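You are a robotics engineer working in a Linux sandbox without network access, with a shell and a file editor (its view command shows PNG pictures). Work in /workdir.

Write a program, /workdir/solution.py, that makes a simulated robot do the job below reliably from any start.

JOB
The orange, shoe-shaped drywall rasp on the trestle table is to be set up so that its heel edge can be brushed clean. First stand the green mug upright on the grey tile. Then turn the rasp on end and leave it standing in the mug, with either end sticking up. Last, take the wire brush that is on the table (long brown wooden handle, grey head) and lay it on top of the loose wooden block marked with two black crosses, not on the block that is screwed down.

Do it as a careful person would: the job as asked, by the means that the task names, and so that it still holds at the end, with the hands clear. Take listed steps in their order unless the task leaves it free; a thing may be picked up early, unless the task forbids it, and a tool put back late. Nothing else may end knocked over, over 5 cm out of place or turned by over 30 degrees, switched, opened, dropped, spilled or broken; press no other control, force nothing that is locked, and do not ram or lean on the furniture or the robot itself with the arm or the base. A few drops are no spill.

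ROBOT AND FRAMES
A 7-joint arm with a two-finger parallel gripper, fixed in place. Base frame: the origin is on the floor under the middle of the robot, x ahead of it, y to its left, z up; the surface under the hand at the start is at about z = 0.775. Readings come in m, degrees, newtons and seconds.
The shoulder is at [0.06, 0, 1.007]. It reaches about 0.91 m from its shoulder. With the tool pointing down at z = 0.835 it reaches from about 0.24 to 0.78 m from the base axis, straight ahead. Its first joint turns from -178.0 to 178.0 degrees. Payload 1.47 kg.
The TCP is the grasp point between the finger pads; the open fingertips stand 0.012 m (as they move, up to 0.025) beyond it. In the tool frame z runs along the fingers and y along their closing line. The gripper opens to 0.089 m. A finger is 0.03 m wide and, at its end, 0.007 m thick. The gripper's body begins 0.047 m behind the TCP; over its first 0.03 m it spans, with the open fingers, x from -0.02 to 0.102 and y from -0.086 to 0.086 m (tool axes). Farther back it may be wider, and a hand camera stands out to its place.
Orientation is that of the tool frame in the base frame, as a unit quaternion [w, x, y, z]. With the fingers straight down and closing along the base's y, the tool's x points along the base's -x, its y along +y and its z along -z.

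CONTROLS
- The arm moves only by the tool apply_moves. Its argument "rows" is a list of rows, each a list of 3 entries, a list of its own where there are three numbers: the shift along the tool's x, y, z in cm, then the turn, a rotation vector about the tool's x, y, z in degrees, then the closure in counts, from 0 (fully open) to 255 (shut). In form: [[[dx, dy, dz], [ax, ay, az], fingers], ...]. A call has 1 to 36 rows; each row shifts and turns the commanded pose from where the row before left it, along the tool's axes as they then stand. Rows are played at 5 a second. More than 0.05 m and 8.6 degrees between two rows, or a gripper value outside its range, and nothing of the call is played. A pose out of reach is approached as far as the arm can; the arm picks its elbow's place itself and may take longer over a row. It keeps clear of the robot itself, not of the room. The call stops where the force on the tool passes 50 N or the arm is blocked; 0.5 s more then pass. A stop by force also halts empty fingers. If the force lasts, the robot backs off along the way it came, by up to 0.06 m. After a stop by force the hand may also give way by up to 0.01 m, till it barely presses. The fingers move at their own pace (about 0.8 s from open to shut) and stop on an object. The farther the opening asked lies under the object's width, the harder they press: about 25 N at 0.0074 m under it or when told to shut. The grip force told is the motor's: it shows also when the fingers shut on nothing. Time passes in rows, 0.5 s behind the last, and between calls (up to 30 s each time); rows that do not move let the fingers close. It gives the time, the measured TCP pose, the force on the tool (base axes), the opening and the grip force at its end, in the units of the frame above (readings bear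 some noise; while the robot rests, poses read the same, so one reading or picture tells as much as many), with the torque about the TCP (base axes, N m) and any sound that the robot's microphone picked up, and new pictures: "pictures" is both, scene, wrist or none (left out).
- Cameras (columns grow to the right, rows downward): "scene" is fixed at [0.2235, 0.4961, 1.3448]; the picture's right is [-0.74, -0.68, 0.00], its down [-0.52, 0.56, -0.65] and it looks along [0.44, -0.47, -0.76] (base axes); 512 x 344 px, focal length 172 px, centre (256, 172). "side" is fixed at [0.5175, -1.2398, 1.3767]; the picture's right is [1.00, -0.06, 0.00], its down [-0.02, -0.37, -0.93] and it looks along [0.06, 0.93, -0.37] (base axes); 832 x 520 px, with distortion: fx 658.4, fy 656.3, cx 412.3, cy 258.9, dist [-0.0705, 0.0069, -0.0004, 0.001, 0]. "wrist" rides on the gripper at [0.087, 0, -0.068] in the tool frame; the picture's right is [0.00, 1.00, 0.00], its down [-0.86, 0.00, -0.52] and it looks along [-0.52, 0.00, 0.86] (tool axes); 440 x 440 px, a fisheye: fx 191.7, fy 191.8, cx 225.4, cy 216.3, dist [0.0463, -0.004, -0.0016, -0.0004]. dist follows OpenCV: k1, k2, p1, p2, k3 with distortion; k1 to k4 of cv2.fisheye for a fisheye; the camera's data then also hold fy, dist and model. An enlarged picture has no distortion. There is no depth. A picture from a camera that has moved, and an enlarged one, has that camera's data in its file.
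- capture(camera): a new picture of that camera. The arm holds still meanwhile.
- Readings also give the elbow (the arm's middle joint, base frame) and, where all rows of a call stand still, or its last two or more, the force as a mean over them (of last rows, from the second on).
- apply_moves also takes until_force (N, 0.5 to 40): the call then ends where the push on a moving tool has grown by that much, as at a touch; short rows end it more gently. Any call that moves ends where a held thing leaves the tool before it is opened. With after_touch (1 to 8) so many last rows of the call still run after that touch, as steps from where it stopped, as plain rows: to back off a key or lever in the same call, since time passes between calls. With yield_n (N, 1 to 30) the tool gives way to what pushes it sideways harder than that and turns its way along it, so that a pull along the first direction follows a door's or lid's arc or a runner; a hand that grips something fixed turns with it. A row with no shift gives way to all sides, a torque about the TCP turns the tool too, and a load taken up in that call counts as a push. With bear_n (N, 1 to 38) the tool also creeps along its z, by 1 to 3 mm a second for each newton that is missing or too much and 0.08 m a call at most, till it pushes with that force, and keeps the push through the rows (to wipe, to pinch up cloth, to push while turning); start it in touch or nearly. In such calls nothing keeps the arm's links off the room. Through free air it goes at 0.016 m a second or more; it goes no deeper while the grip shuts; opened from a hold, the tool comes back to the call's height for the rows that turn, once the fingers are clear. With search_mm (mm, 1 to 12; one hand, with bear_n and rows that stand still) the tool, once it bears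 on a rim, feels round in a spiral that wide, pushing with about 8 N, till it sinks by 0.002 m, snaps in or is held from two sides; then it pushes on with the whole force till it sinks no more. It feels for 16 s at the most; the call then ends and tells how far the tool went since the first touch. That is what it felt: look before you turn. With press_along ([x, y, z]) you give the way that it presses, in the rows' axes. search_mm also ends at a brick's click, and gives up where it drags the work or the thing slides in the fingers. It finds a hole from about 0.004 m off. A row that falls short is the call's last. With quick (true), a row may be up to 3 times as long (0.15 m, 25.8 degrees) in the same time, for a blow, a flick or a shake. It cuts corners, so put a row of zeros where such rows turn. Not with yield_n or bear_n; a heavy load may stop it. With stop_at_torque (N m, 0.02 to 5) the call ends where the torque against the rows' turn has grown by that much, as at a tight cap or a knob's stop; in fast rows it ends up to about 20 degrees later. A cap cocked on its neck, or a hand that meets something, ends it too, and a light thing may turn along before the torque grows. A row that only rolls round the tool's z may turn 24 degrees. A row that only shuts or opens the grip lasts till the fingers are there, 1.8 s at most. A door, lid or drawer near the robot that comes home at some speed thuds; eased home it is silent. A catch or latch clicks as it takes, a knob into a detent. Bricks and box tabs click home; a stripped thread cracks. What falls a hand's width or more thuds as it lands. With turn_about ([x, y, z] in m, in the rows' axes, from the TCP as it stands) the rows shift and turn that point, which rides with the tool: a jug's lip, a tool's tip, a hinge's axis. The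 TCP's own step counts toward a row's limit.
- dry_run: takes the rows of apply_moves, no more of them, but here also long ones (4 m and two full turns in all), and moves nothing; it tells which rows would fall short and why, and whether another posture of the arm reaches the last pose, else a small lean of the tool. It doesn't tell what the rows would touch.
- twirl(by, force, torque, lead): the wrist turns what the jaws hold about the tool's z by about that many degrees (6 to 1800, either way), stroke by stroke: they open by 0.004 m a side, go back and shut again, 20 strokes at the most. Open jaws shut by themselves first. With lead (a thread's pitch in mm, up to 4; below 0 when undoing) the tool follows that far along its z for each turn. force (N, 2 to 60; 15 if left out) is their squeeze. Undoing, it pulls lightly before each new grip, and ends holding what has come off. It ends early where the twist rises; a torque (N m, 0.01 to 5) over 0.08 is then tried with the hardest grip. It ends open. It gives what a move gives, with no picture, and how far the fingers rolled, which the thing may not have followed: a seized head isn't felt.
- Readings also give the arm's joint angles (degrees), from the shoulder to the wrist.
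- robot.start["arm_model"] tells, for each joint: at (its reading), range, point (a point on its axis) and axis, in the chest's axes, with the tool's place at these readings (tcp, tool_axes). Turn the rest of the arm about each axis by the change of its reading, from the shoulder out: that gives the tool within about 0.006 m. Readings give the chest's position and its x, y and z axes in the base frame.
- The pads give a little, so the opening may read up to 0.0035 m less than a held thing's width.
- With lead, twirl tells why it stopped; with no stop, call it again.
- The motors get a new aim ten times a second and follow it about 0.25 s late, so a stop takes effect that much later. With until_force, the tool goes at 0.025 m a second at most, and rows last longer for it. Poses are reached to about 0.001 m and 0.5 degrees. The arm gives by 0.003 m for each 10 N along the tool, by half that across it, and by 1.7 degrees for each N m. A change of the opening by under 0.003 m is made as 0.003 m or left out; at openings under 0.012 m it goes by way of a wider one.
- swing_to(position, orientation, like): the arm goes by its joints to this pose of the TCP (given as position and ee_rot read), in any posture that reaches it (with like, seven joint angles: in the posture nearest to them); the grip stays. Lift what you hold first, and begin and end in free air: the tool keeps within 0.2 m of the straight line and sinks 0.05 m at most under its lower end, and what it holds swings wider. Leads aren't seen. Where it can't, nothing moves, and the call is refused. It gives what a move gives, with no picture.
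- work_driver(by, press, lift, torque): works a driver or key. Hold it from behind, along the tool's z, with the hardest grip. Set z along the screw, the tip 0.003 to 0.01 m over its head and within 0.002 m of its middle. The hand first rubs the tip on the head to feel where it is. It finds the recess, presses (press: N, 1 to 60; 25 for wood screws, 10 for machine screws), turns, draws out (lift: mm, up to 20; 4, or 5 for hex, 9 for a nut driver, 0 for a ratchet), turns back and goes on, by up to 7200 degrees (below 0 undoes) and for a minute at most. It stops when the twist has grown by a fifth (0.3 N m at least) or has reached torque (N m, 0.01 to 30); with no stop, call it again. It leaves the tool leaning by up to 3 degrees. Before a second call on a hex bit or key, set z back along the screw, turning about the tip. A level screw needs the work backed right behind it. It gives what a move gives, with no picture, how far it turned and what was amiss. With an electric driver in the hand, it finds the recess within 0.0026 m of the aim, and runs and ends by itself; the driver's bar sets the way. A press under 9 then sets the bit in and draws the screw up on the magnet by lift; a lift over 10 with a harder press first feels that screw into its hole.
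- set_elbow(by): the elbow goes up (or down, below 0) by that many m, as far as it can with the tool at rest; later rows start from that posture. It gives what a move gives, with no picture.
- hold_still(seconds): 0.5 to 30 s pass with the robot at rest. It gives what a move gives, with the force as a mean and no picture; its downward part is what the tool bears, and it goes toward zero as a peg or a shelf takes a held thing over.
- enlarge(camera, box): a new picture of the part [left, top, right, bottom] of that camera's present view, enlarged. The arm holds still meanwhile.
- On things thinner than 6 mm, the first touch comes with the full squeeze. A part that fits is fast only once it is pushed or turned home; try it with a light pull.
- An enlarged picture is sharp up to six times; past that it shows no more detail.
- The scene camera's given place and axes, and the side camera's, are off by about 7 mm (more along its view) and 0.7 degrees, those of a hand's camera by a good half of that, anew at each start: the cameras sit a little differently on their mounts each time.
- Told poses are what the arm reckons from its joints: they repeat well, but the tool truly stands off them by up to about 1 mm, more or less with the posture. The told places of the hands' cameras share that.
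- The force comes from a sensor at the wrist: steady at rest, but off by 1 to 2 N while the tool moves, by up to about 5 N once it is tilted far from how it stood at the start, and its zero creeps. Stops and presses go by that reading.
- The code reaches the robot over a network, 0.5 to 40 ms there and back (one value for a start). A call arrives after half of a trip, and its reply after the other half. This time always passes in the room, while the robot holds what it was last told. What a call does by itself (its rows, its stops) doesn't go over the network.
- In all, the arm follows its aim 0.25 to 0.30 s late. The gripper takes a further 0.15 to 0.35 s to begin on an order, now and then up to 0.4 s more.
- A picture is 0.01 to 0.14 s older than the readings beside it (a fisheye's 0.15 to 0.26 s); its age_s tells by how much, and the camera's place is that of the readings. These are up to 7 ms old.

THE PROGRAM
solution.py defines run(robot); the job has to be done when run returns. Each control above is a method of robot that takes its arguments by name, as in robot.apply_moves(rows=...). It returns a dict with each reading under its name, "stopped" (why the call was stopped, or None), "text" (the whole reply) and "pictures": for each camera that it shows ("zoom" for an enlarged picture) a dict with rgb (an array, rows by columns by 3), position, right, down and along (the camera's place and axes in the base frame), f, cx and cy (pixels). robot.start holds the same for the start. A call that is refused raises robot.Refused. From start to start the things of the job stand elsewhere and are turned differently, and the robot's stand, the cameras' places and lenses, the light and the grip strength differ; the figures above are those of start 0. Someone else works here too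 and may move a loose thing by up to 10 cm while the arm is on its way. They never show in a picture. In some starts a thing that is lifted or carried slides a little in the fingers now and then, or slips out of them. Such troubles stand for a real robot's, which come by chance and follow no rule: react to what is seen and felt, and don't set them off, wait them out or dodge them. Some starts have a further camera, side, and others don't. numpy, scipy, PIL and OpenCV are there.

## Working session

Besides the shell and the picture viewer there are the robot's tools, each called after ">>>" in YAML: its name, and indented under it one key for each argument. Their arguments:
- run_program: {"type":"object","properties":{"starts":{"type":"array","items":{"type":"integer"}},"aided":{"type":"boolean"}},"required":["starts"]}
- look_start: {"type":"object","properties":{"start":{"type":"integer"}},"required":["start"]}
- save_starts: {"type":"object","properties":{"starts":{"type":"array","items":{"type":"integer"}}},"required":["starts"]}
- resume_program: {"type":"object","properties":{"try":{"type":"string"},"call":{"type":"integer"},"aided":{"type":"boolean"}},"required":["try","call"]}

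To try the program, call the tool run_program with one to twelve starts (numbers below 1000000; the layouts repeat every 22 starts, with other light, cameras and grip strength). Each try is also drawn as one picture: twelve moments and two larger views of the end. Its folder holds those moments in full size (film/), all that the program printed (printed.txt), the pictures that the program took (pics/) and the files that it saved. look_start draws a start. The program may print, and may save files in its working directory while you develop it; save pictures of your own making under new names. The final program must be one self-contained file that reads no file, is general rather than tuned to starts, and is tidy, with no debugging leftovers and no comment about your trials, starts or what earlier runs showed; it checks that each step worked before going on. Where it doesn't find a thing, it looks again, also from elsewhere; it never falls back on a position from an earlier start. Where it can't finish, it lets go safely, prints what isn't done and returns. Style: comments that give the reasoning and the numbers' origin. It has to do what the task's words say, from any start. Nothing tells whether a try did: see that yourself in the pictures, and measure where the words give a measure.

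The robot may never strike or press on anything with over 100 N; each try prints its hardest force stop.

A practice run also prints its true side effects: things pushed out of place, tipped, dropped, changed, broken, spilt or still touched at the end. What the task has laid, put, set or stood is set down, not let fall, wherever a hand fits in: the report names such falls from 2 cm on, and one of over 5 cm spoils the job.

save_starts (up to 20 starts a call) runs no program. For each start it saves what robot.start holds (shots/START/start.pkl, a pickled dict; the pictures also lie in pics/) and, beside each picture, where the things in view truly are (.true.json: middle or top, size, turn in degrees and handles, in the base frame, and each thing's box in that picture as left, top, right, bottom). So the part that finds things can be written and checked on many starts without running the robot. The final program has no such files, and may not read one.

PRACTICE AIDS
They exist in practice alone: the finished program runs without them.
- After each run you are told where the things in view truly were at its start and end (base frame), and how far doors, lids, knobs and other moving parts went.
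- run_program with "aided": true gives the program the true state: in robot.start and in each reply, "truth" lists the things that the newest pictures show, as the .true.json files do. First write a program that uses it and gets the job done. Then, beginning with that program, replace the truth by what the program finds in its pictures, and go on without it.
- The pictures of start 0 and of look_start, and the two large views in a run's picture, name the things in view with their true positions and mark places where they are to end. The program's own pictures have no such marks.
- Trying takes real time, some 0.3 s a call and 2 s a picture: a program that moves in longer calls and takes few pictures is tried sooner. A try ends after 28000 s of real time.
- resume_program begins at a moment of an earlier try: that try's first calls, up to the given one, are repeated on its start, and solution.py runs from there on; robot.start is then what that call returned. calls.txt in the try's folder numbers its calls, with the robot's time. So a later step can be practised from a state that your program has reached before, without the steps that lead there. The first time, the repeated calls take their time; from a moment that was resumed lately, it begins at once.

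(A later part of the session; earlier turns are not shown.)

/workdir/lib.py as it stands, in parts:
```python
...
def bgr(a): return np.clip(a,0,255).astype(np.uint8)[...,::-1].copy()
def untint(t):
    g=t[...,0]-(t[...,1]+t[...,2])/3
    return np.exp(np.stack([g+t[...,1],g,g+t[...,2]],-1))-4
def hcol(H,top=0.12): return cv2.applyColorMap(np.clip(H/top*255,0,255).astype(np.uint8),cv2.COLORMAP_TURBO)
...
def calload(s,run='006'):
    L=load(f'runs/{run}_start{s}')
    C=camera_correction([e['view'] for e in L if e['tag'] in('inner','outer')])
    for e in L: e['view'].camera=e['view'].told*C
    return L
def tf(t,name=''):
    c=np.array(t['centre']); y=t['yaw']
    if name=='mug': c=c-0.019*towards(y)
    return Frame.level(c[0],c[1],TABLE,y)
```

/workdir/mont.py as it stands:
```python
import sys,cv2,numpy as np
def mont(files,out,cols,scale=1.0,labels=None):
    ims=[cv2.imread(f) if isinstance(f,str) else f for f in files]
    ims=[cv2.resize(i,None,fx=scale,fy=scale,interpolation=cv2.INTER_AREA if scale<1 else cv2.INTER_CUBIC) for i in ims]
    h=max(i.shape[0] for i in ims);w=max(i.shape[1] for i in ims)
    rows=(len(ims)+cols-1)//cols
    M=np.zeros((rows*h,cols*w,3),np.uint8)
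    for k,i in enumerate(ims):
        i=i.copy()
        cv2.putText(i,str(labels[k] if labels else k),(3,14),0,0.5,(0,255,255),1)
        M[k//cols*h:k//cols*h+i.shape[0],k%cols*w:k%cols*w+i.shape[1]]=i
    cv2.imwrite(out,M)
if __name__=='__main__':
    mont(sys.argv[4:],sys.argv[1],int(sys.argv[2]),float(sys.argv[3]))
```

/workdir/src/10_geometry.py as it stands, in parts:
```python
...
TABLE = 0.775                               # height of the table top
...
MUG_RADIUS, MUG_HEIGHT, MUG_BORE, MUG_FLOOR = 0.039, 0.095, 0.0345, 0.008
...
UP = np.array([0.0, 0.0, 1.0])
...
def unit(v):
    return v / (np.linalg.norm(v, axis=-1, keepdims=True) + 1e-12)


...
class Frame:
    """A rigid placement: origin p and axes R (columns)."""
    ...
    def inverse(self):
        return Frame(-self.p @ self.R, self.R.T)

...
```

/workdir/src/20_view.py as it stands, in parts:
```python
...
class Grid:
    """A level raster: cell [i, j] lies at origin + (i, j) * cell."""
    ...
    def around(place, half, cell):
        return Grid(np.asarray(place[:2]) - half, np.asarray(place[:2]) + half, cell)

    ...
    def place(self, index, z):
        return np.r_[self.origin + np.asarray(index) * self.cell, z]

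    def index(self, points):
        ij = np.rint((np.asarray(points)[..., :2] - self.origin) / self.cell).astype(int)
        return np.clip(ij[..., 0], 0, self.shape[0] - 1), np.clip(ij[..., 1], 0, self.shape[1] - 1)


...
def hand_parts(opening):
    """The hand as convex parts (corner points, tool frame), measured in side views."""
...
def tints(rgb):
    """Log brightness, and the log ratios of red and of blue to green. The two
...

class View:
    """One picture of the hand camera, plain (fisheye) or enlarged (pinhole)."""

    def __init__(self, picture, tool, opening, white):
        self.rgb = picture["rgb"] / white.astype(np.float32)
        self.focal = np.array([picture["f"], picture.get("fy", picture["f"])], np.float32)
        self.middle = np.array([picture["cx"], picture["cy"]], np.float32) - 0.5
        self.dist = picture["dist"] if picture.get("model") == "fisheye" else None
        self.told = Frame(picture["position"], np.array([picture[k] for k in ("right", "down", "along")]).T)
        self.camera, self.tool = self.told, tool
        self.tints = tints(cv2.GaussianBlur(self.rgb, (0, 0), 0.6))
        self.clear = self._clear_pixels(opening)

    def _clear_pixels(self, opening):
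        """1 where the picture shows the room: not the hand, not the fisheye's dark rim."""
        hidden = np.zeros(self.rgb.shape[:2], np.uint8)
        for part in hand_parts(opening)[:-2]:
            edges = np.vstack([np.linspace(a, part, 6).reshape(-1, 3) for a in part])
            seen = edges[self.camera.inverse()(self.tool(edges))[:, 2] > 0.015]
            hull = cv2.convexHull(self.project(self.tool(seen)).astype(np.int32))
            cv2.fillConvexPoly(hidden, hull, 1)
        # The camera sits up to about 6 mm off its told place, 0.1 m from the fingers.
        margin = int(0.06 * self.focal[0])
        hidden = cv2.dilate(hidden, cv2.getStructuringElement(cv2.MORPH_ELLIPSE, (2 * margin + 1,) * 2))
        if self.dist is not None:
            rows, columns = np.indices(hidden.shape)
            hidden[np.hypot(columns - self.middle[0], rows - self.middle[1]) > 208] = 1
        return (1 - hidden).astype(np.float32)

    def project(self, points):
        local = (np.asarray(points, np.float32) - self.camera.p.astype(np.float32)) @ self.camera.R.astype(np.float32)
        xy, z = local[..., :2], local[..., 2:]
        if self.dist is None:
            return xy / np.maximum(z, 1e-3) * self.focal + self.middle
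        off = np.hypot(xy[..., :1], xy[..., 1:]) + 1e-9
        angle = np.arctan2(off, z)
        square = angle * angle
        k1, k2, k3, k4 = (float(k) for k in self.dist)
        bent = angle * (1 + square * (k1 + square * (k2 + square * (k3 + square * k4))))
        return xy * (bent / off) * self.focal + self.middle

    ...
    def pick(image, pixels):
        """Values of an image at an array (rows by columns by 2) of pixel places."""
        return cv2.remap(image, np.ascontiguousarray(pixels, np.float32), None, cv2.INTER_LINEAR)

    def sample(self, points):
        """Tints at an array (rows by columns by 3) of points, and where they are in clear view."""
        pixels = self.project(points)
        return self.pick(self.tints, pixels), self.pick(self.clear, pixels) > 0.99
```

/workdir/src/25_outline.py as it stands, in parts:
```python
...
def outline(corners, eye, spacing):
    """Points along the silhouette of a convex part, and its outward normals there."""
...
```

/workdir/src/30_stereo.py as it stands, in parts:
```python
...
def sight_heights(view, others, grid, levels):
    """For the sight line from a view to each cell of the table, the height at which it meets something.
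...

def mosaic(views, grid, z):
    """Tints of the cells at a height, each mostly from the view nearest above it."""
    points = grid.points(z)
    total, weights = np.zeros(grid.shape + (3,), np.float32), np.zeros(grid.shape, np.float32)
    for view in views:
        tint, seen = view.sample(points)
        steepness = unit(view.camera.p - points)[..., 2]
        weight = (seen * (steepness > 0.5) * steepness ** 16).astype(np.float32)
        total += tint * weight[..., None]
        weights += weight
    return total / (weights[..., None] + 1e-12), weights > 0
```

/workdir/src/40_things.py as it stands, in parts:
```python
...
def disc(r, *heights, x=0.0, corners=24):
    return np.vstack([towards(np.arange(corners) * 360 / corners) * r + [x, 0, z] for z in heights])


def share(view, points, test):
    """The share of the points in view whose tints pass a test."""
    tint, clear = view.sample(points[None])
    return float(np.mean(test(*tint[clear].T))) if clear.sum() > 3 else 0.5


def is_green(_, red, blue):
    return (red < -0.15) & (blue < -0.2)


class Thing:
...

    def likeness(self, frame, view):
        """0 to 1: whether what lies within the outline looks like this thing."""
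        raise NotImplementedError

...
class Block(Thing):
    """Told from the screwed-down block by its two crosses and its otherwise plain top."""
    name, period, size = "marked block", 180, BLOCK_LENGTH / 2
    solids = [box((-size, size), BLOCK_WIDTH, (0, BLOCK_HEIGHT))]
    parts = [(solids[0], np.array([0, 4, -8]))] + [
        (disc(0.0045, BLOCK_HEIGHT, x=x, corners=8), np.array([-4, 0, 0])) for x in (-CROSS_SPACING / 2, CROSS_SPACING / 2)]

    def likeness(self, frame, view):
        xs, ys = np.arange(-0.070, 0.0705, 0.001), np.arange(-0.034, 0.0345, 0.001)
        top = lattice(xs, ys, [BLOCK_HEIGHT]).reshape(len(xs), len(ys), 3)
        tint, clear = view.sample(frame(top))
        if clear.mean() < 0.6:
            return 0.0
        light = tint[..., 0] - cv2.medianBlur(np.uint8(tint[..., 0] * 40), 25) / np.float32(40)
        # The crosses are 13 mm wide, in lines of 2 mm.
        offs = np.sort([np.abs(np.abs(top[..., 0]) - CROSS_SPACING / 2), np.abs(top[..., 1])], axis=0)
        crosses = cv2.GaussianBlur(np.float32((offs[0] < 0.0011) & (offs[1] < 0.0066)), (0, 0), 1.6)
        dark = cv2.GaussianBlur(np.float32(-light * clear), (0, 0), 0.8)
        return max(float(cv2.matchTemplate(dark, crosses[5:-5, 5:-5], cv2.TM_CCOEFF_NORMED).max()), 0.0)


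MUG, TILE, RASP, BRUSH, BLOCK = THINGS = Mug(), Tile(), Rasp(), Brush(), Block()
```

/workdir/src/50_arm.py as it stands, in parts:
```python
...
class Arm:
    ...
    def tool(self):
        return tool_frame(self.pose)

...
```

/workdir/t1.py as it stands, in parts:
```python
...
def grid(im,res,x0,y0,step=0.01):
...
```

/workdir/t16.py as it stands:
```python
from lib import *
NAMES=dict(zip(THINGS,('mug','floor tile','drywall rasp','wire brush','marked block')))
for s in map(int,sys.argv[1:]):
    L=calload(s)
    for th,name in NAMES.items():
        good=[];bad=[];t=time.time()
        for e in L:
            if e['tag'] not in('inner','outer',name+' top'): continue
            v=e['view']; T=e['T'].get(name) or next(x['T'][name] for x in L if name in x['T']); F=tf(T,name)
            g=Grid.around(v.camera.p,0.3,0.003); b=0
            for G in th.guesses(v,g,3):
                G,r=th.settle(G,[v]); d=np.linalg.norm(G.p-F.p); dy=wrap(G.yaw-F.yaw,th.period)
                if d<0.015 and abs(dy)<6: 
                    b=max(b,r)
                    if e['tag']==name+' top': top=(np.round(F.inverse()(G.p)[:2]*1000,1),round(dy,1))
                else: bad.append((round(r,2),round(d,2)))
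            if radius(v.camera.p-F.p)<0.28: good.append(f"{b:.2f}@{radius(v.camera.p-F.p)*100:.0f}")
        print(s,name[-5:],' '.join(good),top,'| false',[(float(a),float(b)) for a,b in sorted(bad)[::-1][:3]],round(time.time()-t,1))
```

```bash
cd /workdir && python3 - <<'E'
s=open('src/40_things.py').read()
s=s.replace('''    def likeness(self, frame, view):
        return 1.0
''','''    def handle_votes(self, frame, view):
        """For each turn of the mug, in steps of 5 degrees: the green points less
        half the others along the handle's bow, where it shows beside the body."""
        bow = np.array([[0.055 + 0.016 * np.cos(a), 0, 0.051 + 0.025 * np.sin(a)] for a in np.linspace(-2, 2, 15)])
        points = np.array([frame(Frame.level(0, 0, 0, yaw)(bow)) for yaw in range(0, 360, 5)])
        tint, clear = view.sample(points)
        body = view.covered(frame(disc(MUG_RADIUS + 0.003, 0, MUG_HEIGHT)))
        clear &= view.pick(body, view.project(points)) == 0
        return np.mean(clear * np.where(is_green(*np.moveaxis(tint, -1, 0)), 1, -0.5), axis=1)

    def likeness(self, frame, view):
        ring = disc(1, 0)
        facing = np.sum(ring @ frame.R.T * unit(view.camera.p - frame(ring * MUG_RADIUS)), axis=1) > 0.15
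        wall = frame(np.vstack([ring[facing] * MUG_RADIUS + z * UP for z in (0.03, 0.05, 0.07)]))
        green = max(share(view, wall, is_green) if facing.sum() > 2 else 0, self.handle_votes(frame, view).max())
        # The far rim shows no green, nor its outer edge against a bright table: 0.55 is full support.
        return min(2 * green, 1) / 0.55

    def settle(self, frame, views):
        frame, rating = super().settle(frame, views)
        votes = ndimage.uniform_filter1d(sum(self.handle_votes(frame, view) for view in views), 3, mode="wrap")
        if votes.max() > 0.2:
            frame = frame * Frame.level(0, 0, 0, 5.0 * votes.argmax())
        return frame, min(rating, 1.0)
''')
s=s.replace('''    tint, clear = view.sample(points[None])
    return float(np.mean(test(*tint[clear].T))) if clear.sum() > 3 else 0.5''','''    tint, clear = view.sample(points[None])
    return float(np.mean(test(*tint[clear].T))) if clear.sum() > 3 else 0.0''')
open('src/40_things.py','w').write(s)
s=open('src/20_view.py').read()
i=s.index('class View'); j=s.index('    def project')
s=s[:i]+'''class View:
    """One picture of the hand's fisheye camera."""

    def __init__(self, picture, tool, opening, white):
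        self.focal = np.array([picture["f"], picture["fy"]], np.float32)
        self.middle = np.array([picture["cx"], picture["cy"]], np.float32) - 0.5
        self.dist = picture["dist"]
        self.told = Frame(picture["position"], np.array([picture[k] for k in ("right", "down", "along")]).T)
        self.camera, self.tool = self.told, tool
        self.tints = tints(cv2.GaussianBlur(picture["rgb"] / white.astype(np.float32), (0, 0), 0.6))
        # Clear is where the picture shows the room: not the lens's dark rim, and not the hand,
        # with 11 pixels to spare as the camera may sit 6 mm off its told place.
        rows, columns = np.indices(self.tints.shape[:2])
        self.clear = np.float32(np.hypot(columns - self.middle[0], rows - self.middle[1]) < 208)
        self.hide([tool(part) for part in hand_parts(opening)[:-2]], 11)

    def covered(self, corners):
        """1 where the picture shows a convex part."""
        image = np.zeros(self.tints.shape[:2], np.uint8)
        lines = np.vstack([np.linspace(corner, corners, 6).reshape(-1, 3) for corner in corners])
        lines = lines[self.camera.inverse()(lines)[:, 2] > 0.015]
        if len(lines):
            cv2.fillConvexPoly(image, cv2.convexHull(self.project(lines).astype(np.int32)), 1)
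        return image

    def hide(self, parts, margin):
        round_brush = cv2.getStructuringElement(cv2.MORPH_ELLIPSE, (2 * margin + 1,) * 2)
        self.clear = self.clear * (cv2.dilate(sum(self.covered(part) for part in parts), round_brush) == 0)

'''+s[j:]
s=s.replace('''        if self.dist is None:
            return xy / np.maximum(z, 1e-3) * self.focal + self.middle
''','')
open('src/20_view.py','w').write(s)
s=open('lib.py').read()
s=s.replace("    for e in L:\n        e['view']=","    L=[e for e in L if 'zoom' not in e['tag']]\n    for e in L:\n        e['view']=").replace("        e['T']=","        e['view'].rgb=untint(e['view'].tints)\n        e['T']=")
open('lib.py','w').write(s)
s=open('src/30_stereo.py').read()
s=s[:s.index('def mosaic')]+'''class Relief:
    """Heights above the table, as far as they have been measured."""

    LEVELS = np.arange(0, 0.17, 0.004)

    def __init__(self):
        self.grid = Grid((-0.6, -1.3), (1.3, 1.3), 0.0025)
        self.heights = np.zeros(self.grid.shape, np.float32)
        self.known = np.zeros(self.grid.shape, bool)

    def measure(self, views, place):
        """Takes in the surroundings of a place from views a few centimetres apart.
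        A point is solid where two views meet something, and more than see through it."""
        patch = Grid.around(self.grid.place(self.grid.index(place), 0), 0.24, self.grid.cell)
        met, passed = np.zeros((2,) + patch.shape + self.LEVELS.shape, np.int8)
        for view in views:
            eye = view.camera.p.astype(np.float32)
            ground = Grid.around((eye + place) / 2, 0.32, 0.0028)
            heights, seen = sight_heights(view, [v for v in views if v is not view], ground, self.LEVELS)
            heights = np.pad(np.where(seen, heights, np.nan)[1:-1, 1:-1], 1, constant_values=np.nan)
            for n, level in enumerate(self.LEVELS):
                stretch = (eye[2] - TABLE) / (eye[2] - TABLE - level)
                above = level - heights[ground.index(eye + (patch.points(TABLE + level) - eye) * stretch)]
                met[..., n] += np.abs(above) < 0.005
                passed[..., n] += above > 0.005
        solid = (met >= 2) & (met > passed)
        # The top layer of a solid lies one level over its surface.
        heights = cv2.medianBlur(np.float32(np.max(solid * (self.LEVELS - 0.004).clip(0), axis=-1)), 3)
        known = cv2.morphologyEx(np.uint8(solid.any(-1)), cv2.MORPH_CLOSE, np.ones((9, 9))) > 0
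        cells = self.grid.index(patch.points(0)[known])
        self.heights[cells], self.known[cells] = heights[known], True
'''
open('src/30_stereo.py','w').write(s)
E
python3 t16.py 0 1 2 3 | grep mug
cat > t17.py <<'E'
from lib import *
out=[]
for s in range(4):
    L=calload(s)
    for n,th in (('drywall rasp',RASP),('marked block',BLOCK)):
        W=[e for e in L if e['tag'] in (n+' top',n+' side')]; F=tf(W[0]['T'][n]); V=[e['view'] for e in W]
        R=Relief(); t=time.time(); R.measure(V,F.p); print(time.time()-t)
        g=Grid.around(F.p,.24,.00125); ix=R.grid.index(g.points(0))
        a=bgr(untint(V[0].sample(g.points(TABLE+.03))[0])*1.3); b=hcol(R.heights[ix],.16)*R.known[ix][...,None]
        for im in(a,b):
            for p in outline(F(th.solids[0]),F.p+5*UP,.003)[0]: i,j=g.index(p); im[i,j]=255
        out+=[a,b]
mont(out,'v/a.png',4)
E
python3 t17.py
```

```text
0 mug 1.00@28 0.95@10 1.00@10 1.00@28 0.00@28 0.00@28 0.93@2 (array([ 2.7, -2.1]), 0.0) | false [(0.56, 0.07), (0.37, 0.25), (0.33, 0.06)] 1.0
1 mug 0.00@19 0.00@17 0.00@28 0.94@7 (array([2.6, 0.5]), -0.0) | false [(0.49, 0.07), (0.18, 0.35), (0.08, 0.34)] 0.9
2 mug 1.00@24 0.00@14 0.00@19 1.00@5 (array([ 0.6, -0.4]), 0.0) | false [(0.51, 0.07), (0.16, 0.07), (0.1, 0.42)] 0.9
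3 mug 0.00@19 0.82@5 1.00@18 0.00@27 0.79@2 (array([ 1.5, -2.2]), -0.0) | false [(0.16, 0.08), (0.08, 0.4), (0.0, 1.15)] 0.9
3.0668606758117676
3.0783355236053467
3.1844539642333984
3.334735155105591
3.186103343963623
3.3196945190429688
3.360153913497925
3.3414347171783447
```

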